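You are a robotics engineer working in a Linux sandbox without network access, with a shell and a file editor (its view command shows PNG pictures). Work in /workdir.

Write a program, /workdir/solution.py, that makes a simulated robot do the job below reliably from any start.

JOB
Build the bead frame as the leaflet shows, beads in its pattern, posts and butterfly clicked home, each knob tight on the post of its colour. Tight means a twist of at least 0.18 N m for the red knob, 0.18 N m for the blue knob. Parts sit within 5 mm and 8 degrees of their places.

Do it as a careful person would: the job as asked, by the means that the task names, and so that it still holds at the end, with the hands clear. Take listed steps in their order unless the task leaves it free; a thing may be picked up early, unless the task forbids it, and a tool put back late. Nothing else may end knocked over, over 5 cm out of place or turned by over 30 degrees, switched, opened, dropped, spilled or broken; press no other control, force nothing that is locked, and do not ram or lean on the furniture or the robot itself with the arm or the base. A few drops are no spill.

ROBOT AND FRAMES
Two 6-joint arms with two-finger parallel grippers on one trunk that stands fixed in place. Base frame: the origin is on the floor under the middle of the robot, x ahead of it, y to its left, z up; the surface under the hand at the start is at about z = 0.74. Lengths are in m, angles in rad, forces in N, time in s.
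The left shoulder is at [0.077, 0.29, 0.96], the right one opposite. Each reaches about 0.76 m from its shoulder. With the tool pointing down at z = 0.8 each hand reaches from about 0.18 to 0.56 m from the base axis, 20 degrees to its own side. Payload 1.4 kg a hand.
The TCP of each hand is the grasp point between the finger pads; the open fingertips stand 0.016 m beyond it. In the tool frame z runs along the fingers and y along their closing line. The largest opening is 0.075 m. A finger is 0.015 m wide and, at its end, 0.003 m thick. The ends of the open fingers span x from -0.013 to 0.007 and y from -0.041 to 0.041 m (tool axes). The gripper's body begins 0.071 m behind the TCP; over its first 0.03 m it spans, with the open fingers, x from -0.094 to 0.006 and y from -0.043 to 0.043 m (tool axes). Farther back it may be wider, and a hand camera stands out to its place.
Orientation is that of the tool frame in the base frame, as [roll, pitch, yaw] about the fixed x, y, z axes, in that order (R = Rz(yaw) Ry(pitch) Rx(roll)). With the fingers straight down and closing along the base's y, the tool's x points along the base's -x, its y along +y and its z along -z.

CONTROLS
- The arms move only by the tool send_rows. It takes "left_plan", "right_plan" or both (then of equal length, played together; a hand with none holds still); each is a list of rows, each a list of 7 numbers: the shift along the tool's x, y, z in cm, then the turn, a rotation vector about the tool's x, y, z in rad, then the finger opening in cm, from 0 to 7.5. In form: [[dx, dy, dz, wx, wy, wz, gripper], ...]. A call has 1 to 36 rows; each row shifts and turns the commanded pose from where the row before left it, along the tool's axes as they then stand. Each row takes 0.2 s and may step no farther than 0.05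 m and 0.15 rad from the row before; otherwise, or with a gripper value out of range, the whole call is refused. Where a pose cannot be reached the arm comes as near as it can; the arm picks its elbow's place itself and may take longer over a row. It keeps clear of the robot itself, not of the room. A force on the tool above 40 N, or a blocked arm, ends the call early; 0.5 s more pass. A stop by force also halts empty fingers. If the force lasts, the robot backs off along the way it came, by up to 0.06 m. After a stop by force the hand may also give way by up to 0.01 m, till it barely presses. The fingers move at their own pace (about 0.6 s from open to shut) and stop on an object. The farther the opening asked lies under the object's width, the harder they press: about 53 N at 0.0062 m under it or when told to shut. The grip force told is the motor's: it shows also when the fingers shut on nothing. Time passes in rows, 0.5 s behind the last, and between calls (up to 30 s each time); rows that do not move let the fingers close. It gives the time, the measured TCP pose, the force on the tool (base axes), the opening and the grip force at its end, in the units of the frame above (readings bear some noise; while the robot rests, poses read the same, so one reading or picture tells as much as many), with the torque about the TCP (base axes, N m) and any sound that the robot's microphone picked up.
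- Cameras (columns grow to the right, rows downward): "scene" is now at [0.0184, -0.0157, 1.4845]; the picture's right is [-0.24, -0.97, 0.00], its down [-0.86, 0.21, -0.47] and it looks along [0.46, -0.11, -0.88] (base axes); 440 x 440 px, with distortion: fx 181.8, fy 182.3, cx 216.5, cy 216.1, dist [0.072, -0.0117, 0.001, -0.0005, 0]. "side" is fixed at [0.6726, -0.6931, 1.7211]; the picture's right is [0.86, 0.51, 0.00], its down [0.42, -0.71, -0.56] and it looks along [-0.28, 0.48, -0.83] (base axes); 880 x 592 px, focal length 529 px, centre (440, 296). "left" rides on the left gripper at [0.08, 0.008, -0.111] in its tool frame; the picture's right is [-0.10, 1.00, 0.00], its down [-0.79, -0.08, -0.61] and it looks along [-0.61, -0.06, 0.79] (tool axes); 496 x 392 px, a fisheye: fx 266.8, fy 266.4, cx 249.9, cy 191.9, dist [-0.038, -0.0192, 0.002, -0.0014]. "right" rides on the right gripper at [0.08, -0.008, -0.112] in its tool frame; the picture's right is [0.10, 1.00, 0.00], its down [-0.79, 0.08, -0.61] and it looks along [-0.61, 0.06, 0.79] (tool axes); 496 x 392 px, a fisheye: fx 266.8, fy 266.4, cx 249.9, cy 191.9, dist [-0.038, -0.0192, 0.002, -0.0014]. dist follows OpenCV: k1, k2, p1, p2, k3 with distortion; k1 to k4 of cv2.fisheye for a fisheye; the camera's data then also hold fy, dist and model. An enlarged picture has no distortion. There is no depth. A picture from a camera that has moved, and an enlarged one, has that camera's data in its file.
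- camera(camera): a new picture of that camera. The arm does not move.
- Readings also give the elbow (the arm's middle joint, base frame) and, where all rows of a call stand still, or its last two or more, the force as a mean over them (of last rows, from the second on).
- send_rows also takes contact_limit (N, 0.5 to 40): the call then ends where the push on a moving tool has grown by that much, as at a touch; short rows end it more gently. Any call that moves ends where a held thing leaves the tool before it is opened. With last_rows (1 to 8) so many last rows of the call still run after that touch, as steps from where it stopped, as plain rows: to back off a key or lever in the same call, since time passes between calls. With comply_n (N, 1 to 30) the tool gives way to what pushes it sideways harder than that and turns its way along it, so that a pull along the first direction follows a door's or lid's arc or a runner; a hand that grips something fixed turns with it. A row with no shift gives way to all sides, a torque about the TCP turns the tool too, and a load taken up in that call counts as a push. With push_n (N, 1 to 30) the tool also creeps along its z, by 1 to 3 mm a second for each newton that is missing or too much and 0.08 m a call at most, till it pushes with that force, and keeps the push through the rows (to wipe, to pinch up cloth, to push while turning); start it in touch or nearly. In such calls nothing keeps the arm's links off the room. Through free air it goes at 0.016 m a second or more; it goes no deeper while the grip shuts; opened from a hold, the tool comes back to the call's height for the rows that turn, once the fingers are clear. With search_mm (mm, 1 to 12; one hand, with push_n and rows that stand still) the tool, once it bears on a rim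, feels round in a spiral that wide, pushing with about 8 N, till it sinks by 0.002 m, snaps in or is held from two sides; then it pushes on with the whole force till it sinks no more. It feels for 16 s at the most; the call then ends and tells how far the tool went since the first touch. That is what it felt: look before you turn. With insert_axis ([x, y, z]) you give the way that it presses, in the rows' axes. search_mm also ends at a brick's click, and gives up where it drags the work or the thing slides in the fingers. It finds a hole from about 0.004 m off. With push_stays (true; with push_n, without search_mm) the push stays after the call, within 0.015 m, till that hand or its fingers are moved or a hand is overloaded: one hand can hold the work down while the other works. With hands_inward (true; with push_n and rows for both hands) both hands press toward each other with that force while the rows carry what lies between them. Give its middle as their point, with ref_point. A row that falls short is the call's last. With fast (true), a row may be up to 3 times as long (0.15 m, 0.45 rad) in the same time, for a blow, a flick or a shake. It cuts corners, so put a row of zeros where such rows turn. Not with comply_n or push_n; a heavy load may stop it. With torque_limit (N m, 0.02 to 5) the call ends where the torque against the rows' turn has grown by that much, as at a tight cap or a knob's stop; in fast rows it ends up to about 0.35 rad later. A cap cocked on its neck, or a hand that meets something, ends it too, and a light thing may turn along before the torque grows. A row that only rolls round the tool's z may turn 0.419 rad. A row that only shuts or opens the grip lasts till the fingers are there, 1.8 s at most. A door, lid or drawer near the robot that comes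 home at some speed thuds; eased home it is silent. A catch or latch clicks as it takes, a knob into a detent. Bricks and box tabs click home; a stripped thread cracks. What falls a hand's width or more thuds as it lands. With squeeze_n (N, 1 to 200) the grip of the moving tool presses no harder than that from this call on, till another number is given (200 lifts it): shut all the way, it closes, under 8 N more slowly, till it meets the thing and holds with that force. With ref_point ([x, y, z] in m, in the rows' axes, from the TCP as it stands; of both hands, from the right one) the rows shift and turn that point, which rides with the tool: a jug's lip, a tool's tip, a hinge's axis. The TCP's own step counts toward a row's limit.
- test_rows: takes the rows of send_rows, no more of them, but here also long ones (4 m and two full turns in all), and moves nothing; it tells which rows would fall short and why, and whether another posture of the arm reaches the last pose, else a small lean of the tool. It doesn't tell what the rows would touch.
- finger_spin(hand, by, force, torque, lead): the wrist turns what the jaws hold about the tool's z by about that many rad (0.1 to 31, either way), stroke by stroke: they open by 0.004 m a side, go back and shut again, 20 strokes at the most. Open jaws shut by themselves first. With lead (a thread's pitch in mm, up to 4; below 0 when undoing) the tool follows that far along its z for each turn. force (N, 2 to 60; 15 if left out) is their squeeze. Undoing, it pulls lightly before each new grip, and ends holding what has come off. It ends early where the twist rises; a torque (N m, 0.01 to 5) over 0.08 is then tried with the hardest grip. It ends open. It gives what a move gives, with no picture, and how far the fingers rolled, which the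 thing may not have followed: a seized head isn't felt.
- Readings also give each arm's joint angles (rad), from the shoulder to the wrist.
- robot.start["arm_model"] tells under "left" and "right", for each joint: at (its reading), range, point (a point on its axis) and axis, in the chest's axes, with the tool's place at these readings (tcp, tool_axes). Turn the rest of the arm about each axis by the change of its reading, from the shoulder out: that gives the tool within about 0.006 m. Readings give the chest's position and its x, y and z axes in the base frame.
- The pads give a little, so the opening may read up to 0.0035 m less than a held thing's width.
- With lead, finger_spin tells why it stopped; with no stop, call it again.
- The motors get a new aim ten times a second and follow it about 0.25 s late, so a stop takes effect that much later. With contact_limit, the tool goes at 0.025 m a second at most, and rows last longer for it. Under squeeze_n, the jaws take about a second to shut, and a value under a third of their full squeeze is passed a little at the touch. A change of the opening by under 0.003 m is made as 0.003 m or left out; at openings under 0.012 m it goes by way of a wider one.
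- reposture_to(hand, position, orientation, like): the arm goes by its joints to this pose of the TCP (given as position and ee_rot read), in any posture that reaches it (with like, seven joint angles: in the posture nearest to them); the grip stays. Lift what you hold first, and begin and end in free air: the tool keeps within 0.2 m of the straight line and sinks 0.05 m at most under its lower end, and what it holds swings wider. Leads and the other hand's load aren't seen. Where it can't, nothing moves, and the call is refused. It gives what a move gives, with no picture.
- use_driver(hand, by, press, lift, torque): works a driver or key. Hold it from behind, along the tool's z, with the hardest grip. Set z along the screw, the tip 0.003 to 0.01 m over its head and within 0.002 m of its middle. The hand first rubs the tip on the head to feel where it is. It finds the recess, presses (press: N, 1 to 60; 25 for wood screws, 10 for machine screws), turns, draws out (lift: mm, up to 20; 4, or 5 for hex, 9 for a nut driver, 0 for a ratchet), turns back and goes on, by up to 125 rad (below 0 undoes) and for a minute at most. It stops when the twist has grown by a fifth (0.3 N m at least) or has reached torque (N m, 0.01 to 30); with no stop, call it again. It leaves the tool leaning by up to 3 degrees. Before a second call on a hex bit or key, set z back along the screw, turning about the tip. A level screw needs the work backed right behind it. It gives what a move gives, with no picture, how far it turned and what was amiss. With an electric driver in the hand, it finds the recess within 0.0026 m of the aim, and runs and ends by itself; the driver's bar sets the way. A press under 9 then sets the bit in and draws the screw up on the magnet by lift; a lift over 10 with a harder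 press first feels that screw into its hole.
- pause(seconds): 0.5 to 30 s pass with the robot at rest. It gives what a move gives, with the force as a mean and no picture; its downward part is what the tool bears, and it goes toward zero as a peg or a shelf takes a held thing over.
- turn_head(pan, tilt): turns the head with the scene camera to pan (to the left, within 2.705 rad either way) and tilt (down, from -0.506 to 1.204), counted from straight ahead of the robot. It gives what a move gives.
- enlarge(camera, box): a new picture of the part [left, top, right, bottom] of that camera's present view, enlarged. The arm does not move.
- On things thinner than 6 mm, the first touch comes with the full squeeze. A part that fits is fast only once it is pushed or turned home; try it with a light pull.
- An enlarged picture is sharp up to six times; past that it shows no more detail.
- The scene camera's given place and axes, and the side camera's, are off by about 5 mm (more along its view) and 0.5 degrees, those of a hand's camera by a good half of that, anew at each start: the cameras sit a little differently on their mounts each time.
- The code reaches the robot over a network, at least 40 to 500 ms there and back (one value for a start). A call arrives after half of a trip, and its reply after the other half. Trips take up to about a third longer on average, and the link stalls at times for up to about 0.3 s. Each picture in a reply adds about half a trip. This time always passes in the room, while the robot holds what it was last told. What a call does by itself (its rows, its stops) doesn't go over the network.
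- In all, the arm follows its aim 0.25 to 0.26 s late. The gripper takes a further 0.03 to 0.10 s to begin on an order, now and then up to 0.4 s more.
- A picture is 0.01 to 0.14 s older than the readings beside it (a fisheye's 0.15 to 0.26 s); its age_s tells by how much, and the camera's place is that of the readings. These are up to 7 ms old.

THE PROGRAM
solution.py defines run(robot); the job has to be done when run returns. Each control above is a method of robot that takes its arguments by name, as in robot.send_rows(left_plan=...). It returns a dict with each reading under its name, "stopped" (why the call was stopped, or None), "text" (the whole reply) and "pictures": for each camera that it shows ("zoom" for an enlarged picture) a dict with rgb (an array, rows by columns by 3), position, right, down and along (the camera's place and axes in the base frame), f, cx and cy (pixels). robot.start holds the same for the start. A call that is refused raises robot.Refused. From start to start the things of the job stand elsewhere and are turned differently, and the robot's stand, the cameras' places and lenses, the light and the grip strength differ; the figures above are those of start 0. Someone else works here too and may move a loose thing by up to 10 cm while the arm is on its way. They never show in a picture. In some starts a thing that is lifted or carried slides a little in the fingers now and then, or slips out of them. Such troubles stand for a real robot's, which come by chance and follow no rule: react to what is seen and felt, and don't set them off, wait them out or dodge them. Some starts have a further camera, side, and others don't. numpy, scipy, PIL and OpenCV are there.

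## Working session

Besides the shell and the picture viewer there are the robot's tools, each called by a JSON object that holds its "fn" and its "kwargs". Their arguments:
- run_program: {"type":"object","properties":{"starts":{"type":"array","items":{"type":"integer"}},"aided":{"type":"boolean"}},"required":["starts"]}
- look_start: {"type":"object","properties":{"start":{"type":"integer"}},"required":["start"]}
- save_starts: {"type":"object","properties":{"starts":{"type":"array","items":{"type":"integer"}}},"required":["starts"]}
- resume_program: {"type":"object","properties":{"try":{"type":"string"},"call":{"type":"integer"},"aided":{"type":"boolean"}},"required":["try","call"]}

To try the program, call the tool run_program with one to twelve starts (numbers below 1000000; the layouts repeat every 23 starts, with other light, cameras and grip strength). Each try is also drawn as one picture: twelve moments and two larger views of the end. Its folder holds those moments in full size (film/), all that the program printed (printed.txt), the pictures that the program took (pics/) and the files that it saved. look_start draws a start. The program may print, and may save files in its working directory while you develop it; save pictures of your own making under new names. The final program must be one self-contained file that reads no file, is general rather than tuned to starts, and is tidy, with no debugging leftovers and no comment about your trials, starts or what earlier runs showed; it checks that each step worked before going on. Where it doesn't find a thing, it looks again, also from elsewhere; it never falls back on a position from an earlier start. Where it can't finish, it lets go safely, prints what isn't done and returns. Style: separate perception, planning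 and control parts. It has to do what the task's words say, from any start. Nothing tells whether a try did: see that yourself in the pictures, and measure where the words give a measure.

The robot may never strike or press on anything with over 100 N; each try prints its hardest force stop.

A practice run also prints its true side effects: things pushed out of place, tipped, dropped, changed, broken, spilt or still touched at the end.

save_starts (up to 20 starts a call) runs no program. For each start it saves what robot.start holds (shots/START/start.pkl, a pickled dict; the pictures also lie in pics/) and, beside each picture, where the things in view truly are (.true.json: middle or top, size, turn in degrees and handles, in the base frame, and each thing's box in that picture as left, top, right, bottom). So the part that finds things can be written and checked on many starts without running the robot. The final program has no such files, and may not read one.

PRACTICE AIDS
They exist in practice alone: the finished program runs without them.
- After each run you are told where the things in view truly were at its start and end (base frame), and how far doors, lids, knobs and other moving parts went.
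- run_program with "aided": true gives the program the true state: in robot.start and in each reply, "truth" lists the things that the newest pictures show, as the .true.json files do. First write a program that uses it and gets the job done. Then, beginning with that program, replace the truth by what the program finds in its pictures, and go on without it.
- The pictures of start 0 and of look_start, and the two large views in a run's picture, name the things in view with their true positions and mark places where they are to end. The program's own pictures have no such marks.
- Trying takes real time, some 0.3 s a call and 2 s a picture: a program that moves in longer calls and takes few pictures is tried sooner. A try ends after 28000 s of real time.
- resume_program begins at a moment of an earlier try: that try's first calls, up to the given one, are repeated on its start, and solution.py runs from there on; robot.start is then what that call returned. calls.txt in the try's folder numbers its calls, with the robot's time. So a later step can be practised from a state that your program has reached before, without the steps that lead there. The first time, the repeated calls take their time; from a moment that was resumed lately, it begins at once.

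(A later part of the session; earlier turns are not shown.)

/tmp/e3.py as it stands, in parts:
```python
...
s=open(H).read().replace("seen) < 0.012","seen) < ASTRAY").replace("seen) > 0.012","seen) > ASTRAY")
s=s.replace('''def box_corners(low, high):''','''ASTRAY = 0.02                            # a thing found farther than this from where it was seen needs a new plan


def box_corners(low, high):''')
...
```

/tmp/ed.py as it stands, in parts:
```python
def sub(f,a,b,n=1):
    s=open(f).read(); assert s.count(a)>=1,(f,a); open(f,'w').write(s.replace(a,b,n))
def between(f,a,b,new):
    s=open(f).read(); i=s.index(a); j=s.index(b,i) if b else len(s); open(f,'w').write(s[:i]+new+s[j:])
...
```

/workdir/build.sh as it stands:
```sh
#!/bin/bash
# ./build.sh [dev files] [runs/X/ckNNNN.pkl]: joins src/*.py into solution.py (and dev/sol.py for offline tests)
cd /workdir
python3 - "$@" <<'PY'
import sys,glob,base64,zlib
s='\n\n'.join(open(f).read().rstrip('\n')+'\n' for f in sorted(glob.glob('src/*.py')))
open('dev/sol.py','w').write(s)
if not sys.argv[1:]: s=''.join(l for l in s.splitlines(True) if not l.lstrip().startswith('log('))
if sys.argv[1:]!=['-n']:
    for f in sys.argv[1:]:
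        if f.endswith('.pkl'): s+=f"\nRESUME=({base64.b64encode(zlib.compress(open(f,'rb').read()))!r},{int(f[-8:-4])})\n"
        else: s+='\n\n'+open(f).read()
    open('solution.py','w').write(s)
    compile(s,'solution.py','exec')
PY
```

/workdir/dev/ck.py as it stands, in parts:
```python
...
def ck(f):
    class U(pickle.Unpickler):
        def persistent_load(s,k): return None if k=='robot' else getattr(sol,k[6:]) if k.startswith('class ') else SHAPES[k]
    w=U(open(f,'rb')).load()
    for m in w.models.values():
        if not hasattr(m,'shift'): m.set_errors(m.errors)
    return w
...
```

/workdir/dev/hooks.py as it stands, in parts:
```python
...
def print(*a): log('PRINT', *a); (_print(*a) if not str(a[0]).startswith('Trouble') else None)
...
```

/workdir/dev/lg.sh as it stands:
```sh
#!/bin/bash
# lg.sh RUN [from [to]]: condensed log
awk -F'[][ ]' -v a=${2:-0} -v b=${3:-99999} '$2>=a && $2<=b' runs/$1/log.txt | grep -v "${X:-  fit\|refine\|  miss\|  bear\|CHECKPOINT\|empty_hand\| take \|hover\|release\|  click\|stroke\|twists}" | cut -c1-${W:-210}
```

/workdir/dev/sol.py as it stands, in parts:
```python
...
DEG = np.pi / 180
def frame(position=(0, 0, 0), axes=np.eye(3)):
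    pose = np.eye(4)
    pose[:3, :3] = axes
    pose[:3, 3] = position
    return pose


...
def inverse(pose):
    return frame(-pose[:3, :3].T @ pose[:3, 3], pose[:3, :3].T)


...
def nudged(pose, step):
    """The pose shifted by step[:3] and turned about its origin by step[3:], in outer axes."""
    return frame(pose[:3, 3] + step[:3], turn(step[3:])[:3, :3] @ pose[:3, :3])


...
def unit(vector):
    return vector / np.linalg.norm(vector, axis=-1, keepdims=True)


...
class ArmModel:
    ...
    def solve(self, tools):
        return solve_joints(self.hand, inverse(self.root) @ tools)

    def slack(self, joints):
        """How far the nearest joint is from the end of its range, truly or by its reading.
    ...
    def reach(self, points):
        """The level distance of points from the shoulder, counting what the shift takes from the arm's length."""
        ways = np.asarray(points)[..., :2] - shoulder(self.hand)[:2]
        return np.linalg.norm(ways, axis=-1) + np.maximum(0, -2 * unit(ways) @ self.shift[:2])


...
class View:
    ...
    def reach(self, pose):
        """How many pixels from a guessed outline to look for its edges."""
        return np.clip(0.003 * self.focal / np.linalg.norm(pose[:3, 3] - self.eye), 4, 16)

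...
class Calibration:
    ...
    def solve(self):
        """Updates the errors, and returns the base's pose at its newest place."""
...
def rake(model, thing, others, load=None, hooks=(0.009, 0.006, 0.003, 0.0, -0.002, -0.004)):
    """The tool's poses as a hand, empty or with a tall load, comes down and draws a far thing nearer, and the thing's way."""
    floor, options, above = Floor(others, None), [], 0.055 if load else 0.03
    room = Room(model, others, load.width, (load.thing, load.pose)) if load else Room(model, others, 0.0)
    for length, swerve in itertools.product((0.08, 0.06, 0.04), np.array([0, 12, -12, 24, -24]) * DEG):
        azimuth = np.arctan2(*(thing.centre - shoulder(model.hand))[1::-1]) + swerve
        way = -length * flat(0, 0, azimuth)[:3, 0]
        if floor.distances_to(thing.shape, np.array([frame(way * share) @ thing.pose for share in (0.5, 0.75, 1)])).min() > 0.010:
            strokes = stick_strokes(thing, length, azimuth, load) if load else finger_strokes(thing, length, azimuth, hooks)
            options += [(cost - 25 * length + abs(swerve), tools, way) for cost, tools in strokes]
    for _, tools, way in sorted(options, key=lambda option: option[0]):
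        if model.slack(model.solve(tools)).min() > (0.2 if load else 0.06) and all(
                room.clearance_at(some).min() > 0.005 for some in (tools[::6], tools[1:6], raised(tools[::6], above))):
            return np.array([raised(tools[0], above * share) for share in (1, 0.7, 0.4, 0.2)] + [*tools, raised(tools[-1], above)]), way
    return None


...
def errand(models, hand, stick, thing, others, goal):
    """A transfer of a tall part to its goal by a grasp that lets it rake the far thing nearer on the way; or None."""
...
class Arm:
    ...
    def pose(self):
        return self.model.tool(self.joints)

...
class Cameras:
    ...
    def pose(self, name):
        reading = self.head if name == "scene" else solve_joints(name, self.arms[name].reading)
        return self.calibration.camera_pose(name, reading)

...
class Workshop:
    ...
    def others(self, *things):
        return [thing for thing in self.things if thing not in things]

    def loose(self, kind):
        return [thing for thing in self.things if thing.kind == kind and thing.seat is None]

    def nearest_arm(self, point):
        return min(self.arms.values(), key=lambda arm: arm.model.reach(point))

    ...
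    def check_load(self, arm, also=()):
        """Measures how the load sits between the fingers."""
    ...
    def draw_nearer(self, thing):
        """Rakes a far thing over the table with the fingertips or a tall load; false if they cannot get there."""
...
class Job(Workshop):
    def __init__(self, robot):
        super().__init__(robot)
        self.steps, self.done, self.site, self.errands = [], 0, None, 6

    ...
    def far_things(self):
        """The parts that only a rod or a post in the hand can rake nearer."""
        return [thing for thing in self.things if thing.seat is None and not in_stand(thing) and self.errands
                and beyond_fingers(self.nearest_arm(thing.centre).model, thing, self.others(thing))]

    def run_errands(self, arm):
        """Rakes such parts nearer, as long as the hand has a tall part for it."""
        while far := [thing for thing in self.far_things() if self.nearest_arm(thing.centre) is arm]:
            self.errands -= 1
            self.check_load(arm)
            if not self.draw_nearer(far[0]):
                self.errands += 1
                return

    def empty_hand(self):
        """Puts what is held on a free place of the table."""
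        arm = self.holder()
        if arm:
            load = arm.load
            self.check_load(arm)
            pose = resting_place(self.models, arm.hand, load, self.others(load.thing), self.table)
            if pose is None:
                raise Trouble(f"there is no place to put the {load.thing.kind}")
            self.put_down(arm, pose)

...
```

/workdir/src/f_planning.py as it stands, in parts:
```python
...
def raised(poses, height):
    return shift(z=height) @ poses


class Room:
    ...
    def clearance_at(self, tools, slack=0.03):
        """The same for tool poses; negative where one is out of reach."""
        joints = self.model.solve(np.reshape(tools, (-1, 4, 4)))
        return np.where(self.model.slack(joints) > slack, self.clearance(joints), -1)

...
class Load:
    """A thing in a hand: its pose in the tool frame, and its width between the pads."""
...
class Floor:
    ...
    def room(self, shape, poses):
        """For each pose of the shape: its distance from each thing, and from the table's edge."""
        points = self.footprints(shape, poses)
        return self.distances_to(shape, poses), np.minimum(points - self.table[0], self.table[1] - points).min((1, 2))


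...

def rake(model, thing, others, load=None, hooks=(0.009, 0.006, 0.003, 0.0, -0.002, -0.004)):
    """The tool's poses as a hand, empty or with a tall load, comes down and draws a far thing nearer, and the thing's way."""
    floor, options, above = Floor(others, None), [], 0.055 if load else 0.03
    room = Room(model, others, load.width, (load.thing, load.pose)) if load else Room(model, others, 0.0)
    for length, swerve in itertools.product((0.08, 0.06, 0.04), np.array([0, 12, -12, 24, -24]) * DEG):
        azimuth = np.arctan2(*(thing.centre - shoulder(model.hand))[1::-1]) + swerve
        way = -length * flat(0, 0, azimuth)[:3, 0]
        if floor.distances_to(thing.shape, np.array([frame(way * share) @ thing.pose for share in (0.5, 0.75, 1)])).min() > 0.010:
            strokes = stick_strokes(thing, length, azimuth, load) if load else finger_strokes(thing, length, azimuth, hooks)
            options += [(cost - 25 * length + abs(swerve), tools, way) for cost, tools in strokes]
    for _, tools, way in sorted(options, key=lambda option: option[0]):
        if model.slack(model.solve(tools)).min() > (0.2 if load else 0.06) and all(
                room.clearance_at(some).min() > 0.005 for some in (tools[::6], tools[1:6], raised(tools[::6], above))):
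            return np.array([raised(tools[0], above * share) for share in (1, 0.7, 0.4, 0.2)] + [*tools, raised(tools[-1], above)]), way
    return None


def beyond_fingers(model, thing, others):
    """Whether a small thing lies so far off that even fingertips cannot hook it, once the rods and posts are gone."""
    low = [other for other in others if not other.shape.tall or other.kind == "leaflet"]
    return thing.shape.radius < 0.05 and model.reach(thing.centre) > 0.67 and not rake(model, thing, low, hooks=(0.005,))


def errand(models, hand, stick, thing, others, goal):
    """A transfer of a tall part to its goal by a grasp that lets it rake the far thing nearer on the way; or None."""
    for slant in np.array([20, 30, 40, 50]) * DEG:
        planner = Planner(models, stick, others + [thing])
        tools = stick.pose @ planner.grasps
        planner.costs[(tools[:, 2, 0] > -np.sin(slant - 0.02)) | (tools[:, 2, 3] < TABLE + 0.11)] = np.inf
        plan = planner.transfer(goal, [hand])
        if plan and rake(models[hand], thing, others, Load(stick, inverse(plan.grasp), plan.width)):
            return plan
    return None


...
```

```bash
cd /workdir && W=170 dev/lg.sh 041_start153 780 886; sed -n 25,84p src/f_planning.py; cat dev/ck.py | head -40
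```

```text
[780 1016s] RESULT ball (1.3 -3.6 -0.3 | 0.0 0.0 0.0)
[780 1016s] BUILD 12 red post
[780 1016s]   plan right red post [ 0.576 -0.332  0.843] slant 40 cost 1.0 to [ 0.336 -0.129  0.763]
[801 1043s] PRINT Trouble: the red post sticks in its stand.
[801 1043s] recover
[802 1044s] look_again
[811 1050s]   gone [('butterfly', [0.569, -0.475, 0.788])] new [('butterfly', [0.555, -0.47, 0.788], 0, np.float64(0.92))] missing [] base [0.3371 0.0043] 89.8
[811 1050s] BUILD 12 red post
[811 1050s] make_sure butterfly
[813 1070s]   made sure butterfly 0 0 1.11 (1.7 -2.9 0.0 | 0.0 0.0 0.0)
[813 1070s]   plan right red post [ 0.57  -0.325  0.85 ] slant 26 cost 2.5 to [ 0.337 -0.131  0.762]
[828 1088s] draw_nearer blue knob
[834 1093s]   head view (-1.4 0.5 0.4 | -0.0 0.0 0.1) 0.98 276.0
[856 1118s]   call send_rows right {'push_n': 13} F [-0.3, -0.6, 16.3] w 0.0254 heard: snap
[866 1124s] RESULT red post (0.8 0.2 -0.0 | 0.0 0.0 0.0)
[866 1124s] BUILD 13 blue post
[866 1124s]   plan right blue post [ 0.576 -0.398  0.843] slant 30 cost 0.6 to [0.337 0.14  0.762]
[881 1142s] draw_nearer blue knob
[884 1146s] PRINT Trouble: the blue knob is not where it was seen.
[884 1146s] recover
[885 1148s] look_again
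class Room:
    """What one arm has to keep clear of, with its fingers so far open and perhaps a load (thing, pose in the tool)."""

    def __init__(self, model, things, opening, load=None, margin=ROOMY):
        self.model, self.margin, self.far = model, margin, margin + 0.012
        finger = FINGER_SKIN + Y * opening / 2
        self.points = np.vstack([finger, finger * (1, -1, 1), HAND_SKIN[model.hand]]
                                + ([apply(load[1], load[0].shape.skin)] if load else []))
        self.bodies = bodies_of(things) + TRUNK[model.hand]
        boxes = np.array([apply(pose, solid.bounds) for pose, solid in self.bodies])
        self.low, self.high = boxes.min(1) - self.far, boxes.max(1) + self.far

    def clearance(self, joints):
        """The distance to the nearest obstacle for each posture."""
        tools, (_, elbow, end, wrist, motor) = forward(self.model.hand, joints)
        links = [elbow + (end - elbow) * t for t in (0.3, 0.5, 0.7, 0.85, 1)] + [(end + wrist) / 2, wrist, motor]
        tools, links = self.model.root @ tools, apply(self.model.root, np.stack(links, 1))
        least = np.full(len(joints), self.far)
        for points, radius in ((apply(tools, self.points), 0.0), (links, 0.053)):
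            low, high = points.min(1) - radius, points.max(1) + radius
            least = np.minimum(least, low[:, 2] - TABLE)
            close = ((low[None] < self.high[:, None]) & (high[None] > self.low[:, None])).all(-1)
            for i in np.flatnonzero(close.any(1)):
                (pose, solid), rows = self.bodies[i], np.flatnonzero(close[i])
                some = points[rows]
                row, column = np.nonzero(((some > self.low[i] - radius) & (some < self.high[i] + radius)).all(-1))
                np.minimum.at(least, rows[row], solid.distance(apply(inverse(pose), some[row, column])) - radius)
        return least

    def clearance_at(self, tools, slack=0.03):
        """The same for tool poses; negative where one is out of reach."""
        joints = self.model.solve(np.reshape(tools, (-1, 4, 4)))
        return np.where(self.model.slack(joints) > slack, self.clearance(joints), -1)

    def way_out(self, tool, least=0.03, roomy=ROOMY):
        """The end of a straight move from a tight place into the open, or None."""
        back, inward = -tool[:3, 2], tool[:3, 0]
        steps = np.r_[0, 0.006, np.arange(0.012, 0.14 if roomy == ROOMY else 0.2, 0.012)]
        slack = min(0.03, self.model.slack(self.model.solve(tool)) - 0.02)
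        for way in (back, Z, unit(back + Z), unit(back + inward), inward):
            tools = np.array([frame(way * step) @ tool for step in steps])
            clear = self.clearance_at(tools[:7], slack)
            if not (clear[-1] > roomy and least <= steps[6]) and clear[1:].min() > min(0, clear[0] - 0.001):
                clear = np.r_[clear, self.clearance_at(tools[7:], slack)]
            passable = np.cumprod(clear >= min(clear[0] - 0.0005, 0.003)) > 0
            free = np.flatnonzero(passable & (clear > roomy) & (steps[:len(clear)] >= least))
            if len(free):
                return tools[free[0]]
        return None

    def exits(self, start, goal):
        """Postures that are likely to lead out of tight places, or over everything."""
        tools = self.model.tool(np.array([start, goal]))
        steps = (0.03, 0.06, 0.1, 0.17, 0.25)
        beside = [frame(way * step) @ tool for tool in tools for step in steps
                  for aside in (tool[:3, 0], -tool[:3, 0], -tool[:3, 2]) for way in (aside, unit(Z + aside))]
        above = [raised(tool, step) for tool in tools for step in steps]
        aloft = [np.r_[joints[0], pitches, joints[5]] for joints in np.linspace(start, goal, 4) for pitches in ALOFT]
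        return np.vstack([self.model.solve(np.array(beside + above)), aloft])

from off import *
import sol,io
class Spy: pass
def ck(f):
    class U(pickle.Unpickler):
        def persistent_load(s,k): return None if k=='robot' else getattr(sol,k[6:]) if k.startswith('class ') else SHAPES[k]
    w=U(open(f,'rb')).load()
    for m in w.models.values():
        if not hasattr(m,'shift'): m.set_errors(m.errors)
    return w
from PIL import Image
def pic(w,f,hand):
    p=json.load(open(f+'.json'));rgb=np.array(Image.open(f+'.png').convert('RGB'))
    rd=given_pose(p);bl=[]
    if hand!='scene':
        a=w.arms[hand];a.reading=rd@inverse(a.model.given_mount);rd=solve_joints(hand,a.reading);bl=[(a.pose,s) for s in gripper_solids(a.width)]
        if a.load: a.load.thing.pose=a.pose@a.load.pose
    return View(rgb*w.cameras.gains[hand],p['f'],(p['cx']-.5,p['cy']-.5),w.cameras.calibration.camera_pose(hand,rd),bl)
def mm(d): return '(' + ' '.join(f'{v*1000:.1f}' for v in d[:3]) + ' | ' + ' '.join(f'{v/DEG:.1f}' for v in d[3:]) + ')'
def picfile(run,call):
    """the picture of this call number"""
    calls=[int(l.split()[0]) for l in open(f'/workdir/runs/{run}/calls.txt') if 'enlarge' in l]
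    fs=sorted(glob.glob(f'/workdir/runs/{run}/pics/*_zoom.png'),key=lambda f:int(os.path.basename(f).split('_')[0]))
    return fs[calls[-len(fs):].index(call)][:-4]
def rawpic(run,call,name='scene'):
    """view of a call without calibration"""
    wb=white_balance(name,{'rgb':np.array(Image.open(f'/workdir/runs/{run}/pics/000_{name}.png').convert('RGB'))})
    f=picfile(run,call);p=json.load(open(f+'.json'))
    return View(np.array(Image.open(f+'.png').convert('RGB'))*wb,p['f'],(p['cx']-.5,p['cy']-.5),given_pose(p))
```

```bash
cd /workdir && cat dev/ed.py && cat > /tmp/e1.py <<'EOF'
from ed import *
sub(P,'''def rake(model, thing, others, load=None, hooks=(0.009, 0.006, 0.003, 0.0, -0.002, -0.004)):
    """The tool's poses as a hand, empty or with a tall load, comes down and draws a far thing nearer, and the thing's way."""''',
'''def rake(model, thing, others, load=None, hooks=(0.009, 0.006, 0.003, 0.0, -0.002, -0.004), least=0.005):
    """The tool's poses as a hand, empty or with a tall load, comes down and draws a far thing nearer, and the thing's way.

    From the first and the last of the poses the hand's camera sees the thing.
    """''')
between(P,'''    for _, tools, way in sorted(options, key=lambda option: option[0]):
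        if model.slack''','''def beyond_fingers''','''    for _, tools, way in sorted(options, key=lambda option: option[0]):
        if model.slack(model.solve(tools)).min() > (0.1 + 20 * least if load else 0.06) and all(
                room.clearance_at(some).min() > least for some in (tools[::6], tools[1:6], raised(tools[::6], above))):
            tools = [raised(tools[0], above * share) for share in (1, 0.7, 0.4, 0.2)] + [*tools, raised(tools[-1], above)]
            if not load:
                return np.array(tools), way
            for aside in (frame(side * unit(np.cross(way, Z))) for side in (0.06, -0.06)):
                if all(room.clearance_at(between(tool, aside @ tool, 4)).min() > least for tool in (tools[0], tools[-1])):
                    return np.array([aside @ tools[0], *tools, aside @ tools[-1]]), way
    return None


''')
sub(P,"Load(stick, inverse(plan.grasp), plan.width)):\n            return plan","Load(stick, inverse(plan.grasp), plan.width), least=0.009):\n            return plan")
EOF
cd dev && PYTHONPATH=.:$PYTHONPATH python /tmp/e1.py && cd .. && ./build.sh -n && sed -n '/^def rake/,/^def errand/p' src/f_planning.py
```

```text
def sub(f,a,b,n=1):
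    s=open(f).read(); assert s.count(a)>=1,(f,a); open(f,'w').write(s.replace(a,b,n))
def between(f,a,b,new):
    s=open(f).read(); i=s.index(a); j=s.index(b,i) if b else len(s); open(f,'w').write(s[:i]+new+s[j:])
A,B,C,D,E,P,G,H,J=['/workdir/src/'+n+'.py' for n in 'a_geometry b_parts c_robot d_vision e_survey f_planning g_control h_workshop i_job'.split()]
def rake(model, thing, others, load=None, hooks=(0.009, 0.006, 0.003, 0.0, -0.002, -0.004), least=0.005):
    """The tool's poses as a hand, empty or with a tall load, comes down and draws a far thing nearer, and the thing's way.

    From the first and the last of the poses the hand's camera sees the thing.
    """
    floor, options, above = Floor(others, None), [], 0.055 if load else 0.03
    room = Room(model, others, load.width, (load.thing, load.pose)) if load else Room(model, others, 0.0)
    for length, swerve in itertools.product((0.08, 0.06, 0.04), np.array([0, 12, -12, 24, -24]) * DEG):
        azimuth = np.arctan2(*(thing.centre - shoulder(model.hand))[1::-1]) + swerve
        way = -length * flat(0, 0, azimuth)[:3, 0]
        if floor.distances_to(thing.shape, np.array([frame(way * share) @ thing.pose for share in (0.5, 0.75, 1)])).min() > 0.010:
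            strokes = stick_strokes(thing, length, azimuth, load) if load else finger_strokes(thing, length, azimuth, hooks)
            options += [(cost - 25 * length + abs(swerve), tools, way) for cost, tools in strokes]
    for _, tools, way in sorted(options, key=lambda option: option[0]):
        if model.slack(model.solve(tools)).min() > (0.1 + 20 * least if load else 0.06) and all(
                room.clearance_at(some).min() > least for some in (tools[::6], tools[1:6], raised(tools[::6], above))):
            tools = [raised(tools[0], above * share) for share in (1, 0.7, 0.4, 0.2)] + [*tools, raised(tools[-1], above)]
            if not load:
                return np.array(tools), way
            for aside in (frame(side * unit(np.cross(way, Z))) for side in (0.06, -0.06)):
                if all(room.clearance_at(between(tool, aside @ tool, 4)).min() > least for tool in (tools[0], tools[-1])):
                    return np.array([aside @ tools[0], *tools, aside @ tools[-1]]), way
    return None


def beyond_fingers(model, thing, others):
    """Whether a small thing lies so far off that even fingertips cannot hook it, once the rods and posts are gone."""
    low = [other for other in others if not other.shape.tall or other.kind == "leaflet"]
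    return thing.shape.radius < 0.05 and model.reach(thing.centre) > 0.67 and not rake(model, thing, low, hooks=(0.005,))


def errand(models, hand, stick, thing, others, goal):
```

```bash
cd /workdir/dev && cat > /tmp/e1.py <<'EOF'
from ed import *
sub(P,", least=0.005):",", slack=0.2):")
sub(P,"(0.1 + 20 * least if load else 0.06)","(slack if load else 0.06)")
sub(P,".min() > least for some",".min() > 0.005 for some")
sub(P,".min() > least for tool",".min() > 0.005 for tool")
sub(P,"least=0.009","slack=0.3")
EOF
export PYTHONPATH=.:$PYTHONPATH OMP_NUM_THREADS=1; python /tmp/e1.py && (cd ..; ./build.sh -n) && cat > t39.py <<'EOF'
from ck import *
import time
for c,kind in (('ck0780','red post'),('ck0866','blue post'),('ck0282','rod'),('ck0406','rod')):
    w=ck(f'/workdir/runs/041_start153/{c}.pkl');t=w.loose('blue knob')[0];m=w.models['right']
    goal=next(s for s in w.steps if s.kind==kind).goal(w.base.pose)
    for stick in w.loose(kind):
        t0=time.time();p=errand(w.models,'right',stick,t,w.others(stick,t),goal)
        print(c,kind,'reach',m.reach(t.centre),p and round(np.arccos(-(stick.pose@p.grasp)[2,2])/DEG),round(time.time()-t0,1))
        if not p: continue
        o=[]
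        for i in range(8):
            d=np.random.randn(6)*[.002,.0005,.002,.005,.03,.005]*(i>0)
            r=rake(m,t,w.others(stick,t),Load(stick,nudged(inverse(p.grasp),d),p.width))
            o.append(None if r is None else (round(np.linalg.norm(r[1]),2),round(np.arccos(-r[0][0,2,2])/DEG),round(float(m.slack(m.solve(r[0])).min()),2)))
        print(o)
EOF
python t39.py
```

```text
ck0780 red post reach 0.724363370552268 None 1.1
ck0866 blue post reach 0.7226812459266888 30 0.2
[(np.float64(0.08), 65, 0.36), (np.float64(0.08), 65, 0.3), (np.float64(0.08), 62, 0.17), (np.float64(0.08), 63, 0.25), (np.float64(0.08), 64, 0.34), (np.float64(0.08), 64, 0.31), (np.float64(0.08), 64, 0.28), (np.float64(0.08), 63, 0.2)]
ck0282 rod reach 0.724363370552268 None 1.3
ck0282 rod reach 0.724363370552268 None 0.1
ck0282 rod reach 0.724363370552268 None 0.1
ck0406 rod reach 0.724363370552268 None 0.1
```

```bash
cd /workdir/dev && export PYTHONPATH=.:$PYTHONPATH OMP_NUM_THREADS=1; sed -i 's/slack=0.3)/slack=0.22)/' ../src/f_planning.py; (cd ..; ./build.sh -n); python t39.py; python t38.py; sed -n '/def slack/,/^$/p' ../src/c_robot.py
```

```text
ck0780 red post reach 0.724363370552268 None 1.1
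ck0866 blue post reach 0.7226812459266888 30 0.2
[(np.float64(0.08), 65, 0.36), (np.float64(0.08), 64, 0.27), (np.float64(0.08), 62, 0.12), (np.float64(0.08), 61, 0.1), (np.float64(0.08), 65, 0.37), (np.float64(0.08), 64, 0.23), (np.float64(0.08), 62, 0.19), (np.float64(0.08), 61, 0.14)]
ck0282 rod reach 0.724363370552268 None 1.6
ck0282 rod reach 0.724363370552268 None 0.1
ck0282 rod reach 0.724363370552268 None 0.1
ck0406 rod reach 0.724363370552268 None 0.1
1 [116] drum 0.699 hook 0.009 ['rod0: grasp 20 slant 55 lean 35 way 0.08', 'rod2: grasp 30 slant 60 lean 30 way 0.08'] 1s
4 [119] drum 0.701 hook 0.009 ['rod0: grasp 20 slant 55 lean 35 way 0.08', 'rod2: grasp 20 slant 55 lean 35 way 0.08'] 1s
9 [124] cube 0.731 hook 0.003 ['rod0: grasp 30 slant 65 lean 35 way 0.06', 'rod2: grasp 30 slant 65 lean 35 way 0.08'] 2s
11 [126] drum 0.7 hook 0.009 ['rod0: grasp 25 slant 65 lean 40 way 0.08', 'rod2: grasp 25 slant 60 lean 35 way 0.08'] 1s
11 [126] red knob 0.724 hook 0.005 ['rod2: grasp 60 slant 75 lean 15 way 0.08', 'red post3: grasp 30 slant 65 lean 35 way 0.08', 'blue post4: grasp 20 slant 60 lean 40 way 0.08'] 2s
12 [127] ball 0.673 hook 0.009 ['rod0: grasp 20 slant 50 lean 30 way 0.08', 'rod2: grasp 30 slant 55 lean 25 way 0.08'] 1s
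15 [130] blue knob 0.719 hook None ['blue post4: grasp 30 slant 60 lean 30 way 0.08'] 8s
17 [132] drum 0.695 hook 0.009 ['rod0: grasp 20 slant 55 lean 35 way 0.08', 'rod2: grasp 30 slant 60 lean 30 way 0.08'] 1s
    def slack(self, joints):
        """How far the nearest joint is from the end of its range, truly or by its reading.
```

```bash
cd /workdir/dev && export PYTHONPATH=.:$PYTHONPATH OMP_NUM_THREADS=1; cat > /tmp/e1.py <<'EOF'
from ed import *
between(J,'''    def run_errands''','''    def empty_hand''','''    def run_errands(self, arm):
        """Rakes such parts nearer while the hand has a tall part for it; only so many errands may go wrong."""
        for _ in range(3):
            far = [thing for thing in self.far_things() if self.nearest_arm(thing.centre) is arm]
            if not far:
                return
            self.errands -= 1
            self.check_load(arm)
            drawn = self.draw_nearer(far[0])
            self.errands += 1
            if not drawn:
                return

''')
sub(J,"[], 0, None, 6","[], 0, None, 3")
EOF
python /tmp/e1.py; cd ..; ./build.sh dev/hooks.py runs/041_start153/ck0866.pkl
```

```text
(no output)
```

{"fn": "resume_program", "kwargs": {"try": "041_start153", "call": 866}}

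```text
start 153: the program ran to its end; ended at 2143 s after 713 calls; force stops 0; side effects: none; picture: runs/042_start153/film.png
truly, at the start (base frame, m): frame base middle [0.47, -0.078, 0.762], turned 89.0 degrees; wooden rod middle [0.564, 0.359, 0.827], turned 175.0 degrees; wooden rod middle [0.558, 0.295, 0.827], turned 175.0 degrees; wooden rod middle [0.553, 0.23, 0.827], turned 175.0 degrees; ball bead middle [0.47, 0.188, 0.757], turned 16.0 degrees; ball bead middle [0.299, -0.141, 0.757], turned -154.0 degrees; ball bead middle [0.324, -0.059, 0.757], turned 122.0 degrees; cube bead middle [0.508, 0.451, 0.757], turned 29.0 degrees; cube bead middle [0.347, 0.05, 0.757], turned -146.0 degrees; cube bead middle [0.301, 0.251, 0.757], turned -139.0 degrees; drum bead middle [0.335, 0.391, 0.757], turned -103.0 degrees; drum bead middle [0.377, 0.14, 0.757], turned -17.0 degrees; drum bead middle [0.421, 0.331, 0.757], turned -60.0 degrees; top rail middle [0.339, -0.35, 0.754], turned -93.0 degrees; red post middle [0.576, -0.333, 0.843], turned -93.0 degrees; red knob middle [0.482, -0.404, 0.75], turned -30.0 degrees
truly, at the end (base frame, m): frame base middle [0.352, 0.003, 0.762], turned 87.0 degrees; wooden rod middle [0.356, 0.066, 0.842], turned -147.0 degrees; wooden rod middle [0.352, 0.003, 0.842], turned -136.0 degrees; wooden rod middle [0.349, -0.061, 0.842], turned -172.0 degrees; ball bead middle [0.351, 0.002, 0.836], turned 35.0 degrees; ball bead middle [0.349, -0.062, 0.801], turned 22.0 degrees; ball bead middle [0.355, 0.065, 0.871], turned 14.0 degrees; cube bead middle [0.352, 0.003, 0.801], turned -4.0 degrees; cube bead middle [0.356, 0.065, 0.836], turned -93.0 degrees; cube bead middle [0.35,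 -0.062, 0.871], turned 177.0 degrees; drum bead middle [0.349, -0.062, 0.836], turned 83.0 degrees; drum bead middle [0.355, 0.065, 0.801], turned 12.0 degrees; drum bead middle [0.351, 0.002, 0.871], turned -46.0 degrees; top rail middle [0.352, 0.002, 0.926], turned 87.0 degrees; red post middle [0.345, -0.132, 0.858], turned -93.0 degrees; red knob middle [0.345, -0.132, 0.951], turned -9.0 degrees
The bead frame is built.
```

```bash
cd /workdir; W=170 dev/lg.sh 042_start153 0 2000 | head -90; ls runs/042_start153/f08[89]* runs/042_start153/f09[01]*
```

```text
[866 0s] BUILD 13 blue post
[866 0s]   plan right blue post [ 0.576 -0.398  0.843] slant 30 cost 0.6 to [0.337 0.14  0.762]
[881 1142s] draw_nearer blue knob
[884 1147s]   rake blue knob [ 0.744 -0.4    0.75 ] 61 [-0.0159 -0.0578  0.1635] [-0.0792  0.0116 -0.    ]
[905 1172s]   head view (2.2 -0.9 -0.4 | 0.1 -0.0 -0.1) 0.97 142.2
[933 1202s]   call send_rows right {'push_n': 17} F [-1.3, -1.0, 15.7] w 0.0254 heard: snap
[942 1208s] RESULT blue post (-0.0 -0.8 0.0 | 0.0 0.0 0.0)
[942 1208s] BUILD 14 rail
[942 1208s]   plan right rail [ 0.337 -0.419  0.755] slant 25 cost 0.8 to [0.338 0.006 0.912]
[961 1235s]   call send_rows right {} F [-0.2, -0.4, -0.1] w 0.0 stopped in row 10 (right hand): the held thing left the tool; the commanded pose is now the measured one
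[961 1235s] PRINT Trouble: the rail has slipped out of the right hand.
[961 1235s] recover
[963 1237s] look_again
[972 1241s]   gone [('red knob', [0.479, -0.403, 0.75])] new [('rail', [0.399, -0.317, 0.754], 0, np.float64(1.04)), ('red knob', [0.441, -0.479, 0.75], 0, np.float64(0.9
[972 1241s] BUILD 14 rail
[972 1241s] make_sure red knob
[975 1267s]   made sure red knob 0 0 0.98 (1.5 -2.2 0.0 | 0.0 0.0 0.0)
[975 1267s]   plan right rail [ 0.399 -0.317  0.754] slant 25 cost 0.9 to [0.337 0.004 0.911]
[1031 1318s] RESULT rail (-0.0 -0.1 -0.1 | 0.0 0.0 0.0)
[1031 1318s] BUILD 15 red knob
[1031 1318s]   plan right red knob [ 0.443 -0.481  0.75 ] slant 0 cost 3.2 to [ 0.336 -0.132  0.94 ]
[1259 1653s] RESULT red knob (-1.2 1.5 0.6 | 0.0 0.0 0.0)
[1259 1653s] BUILD 16 blue knob
[1259 1653s]   plan right blue knob [ 0.668 -0.386  0.752] slant 45 cost 3.0 to [0.46 0.02 0.74]
[1270 1675s] put_down right 
[1282 1693s]   plan left blue knob [0.461 0.022 0.752] slant 0 cost 3.3 to [0.345 0.136 0.941]
[1314 1750s]   call send_rows left {'push_n': 8, 'search_mm': 4} F [3.9, -3.8, 4.7] w 0.0332 the left tool went since the first touch: [0.002, 0.002, -0.0052] / stopped i
[1330 1798s]   call send_rows left {'torque_limit': 0.4, 'push_n': 3} F [-3.6, 4.2, -3.5] w 0.0316 stopped in row 29 (left hand): the torque grew by the amount asked; the
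[1528 2070s] RESULT blue knob (-0.9 -0.8 0.2 | 0.0 0.0 0.0)
[1528 2070s] BUILD 17 butterfly
[1528 2070s]   plan right butterfly [ 0.558 -0.47   0.788] slant 30 cost 1.6 to [0.352 0.002 0.926]
[1549 2100s]   head view (-0.6 -0.4 -0.3 | -0.1 -0.0 0.1) 0.99 211.0
[1569 2128s]   call send_rows right {'push_n': 17} F [-0.7, -0.3, 19.6] w 0.0634 heard: snap
[1578 2134s] RESULT butterfly (-1.3 -0.5 0.6 | 0.0 0.0 0.0)
[1579 2143s] PRINT The bead frame is built.
[1579 2143s] real 1218 cpu 92
runs/042_start153/f0880_bluepost.jpg
runs/042_start153/f0884_blueknob.jpg
runs/042_start153/f0898_blueknob.jpg
runs/042_start153/f0901_bluepost.jpg
runs/042_start153/f0903_base.jpg
runs/042_start153/f0906_bluepost.jpg
```

View /workdir/runs/042_start153/film.png

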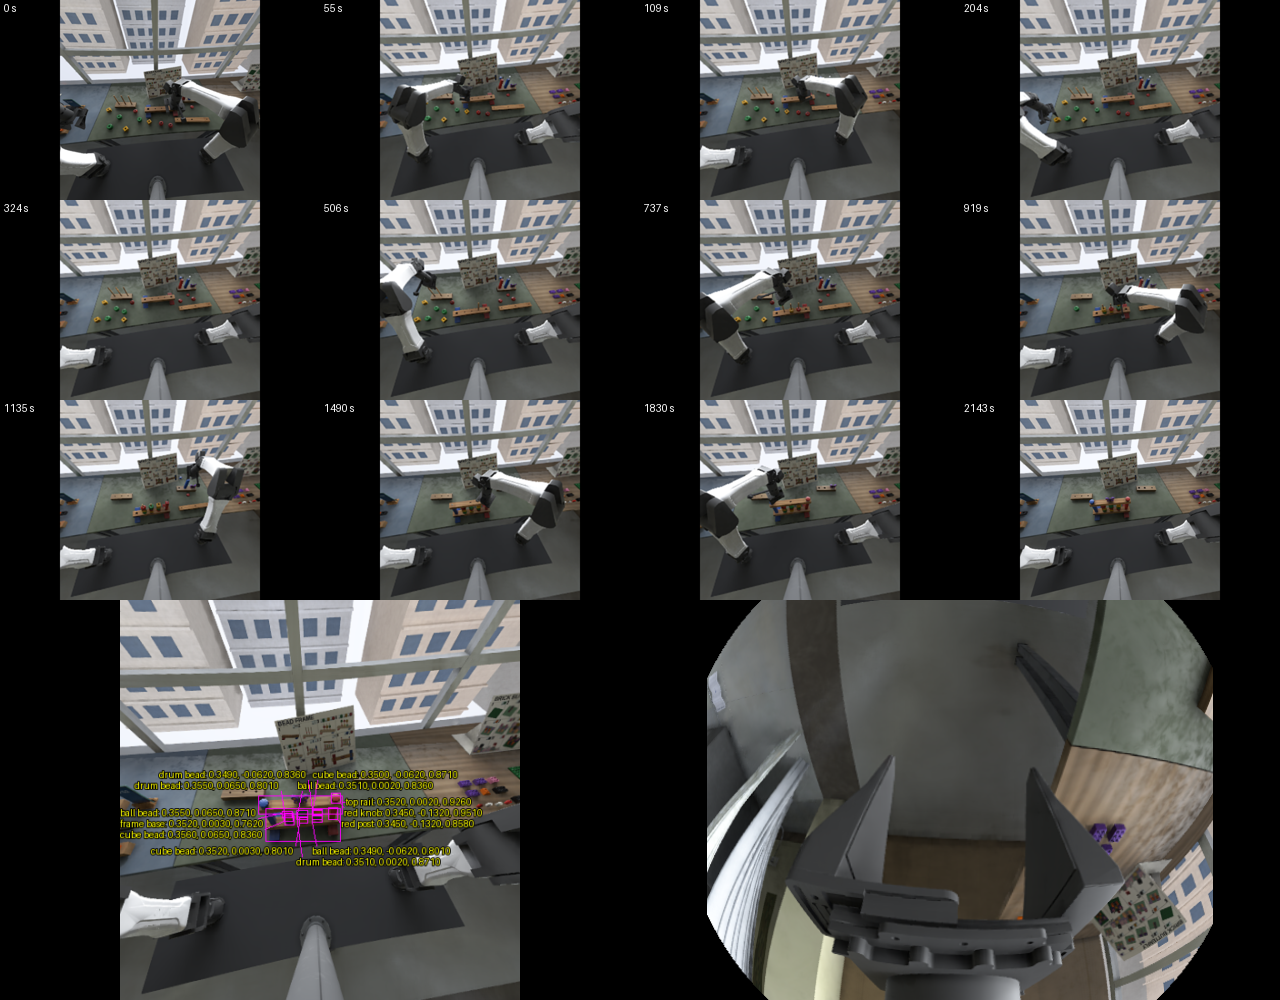

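```bash
cd /workdir && ./build.sh dev/hooks.py; rm -rf /tmp/src_043; cp -r src /tmp/src_043
```

```text
(no output)
```

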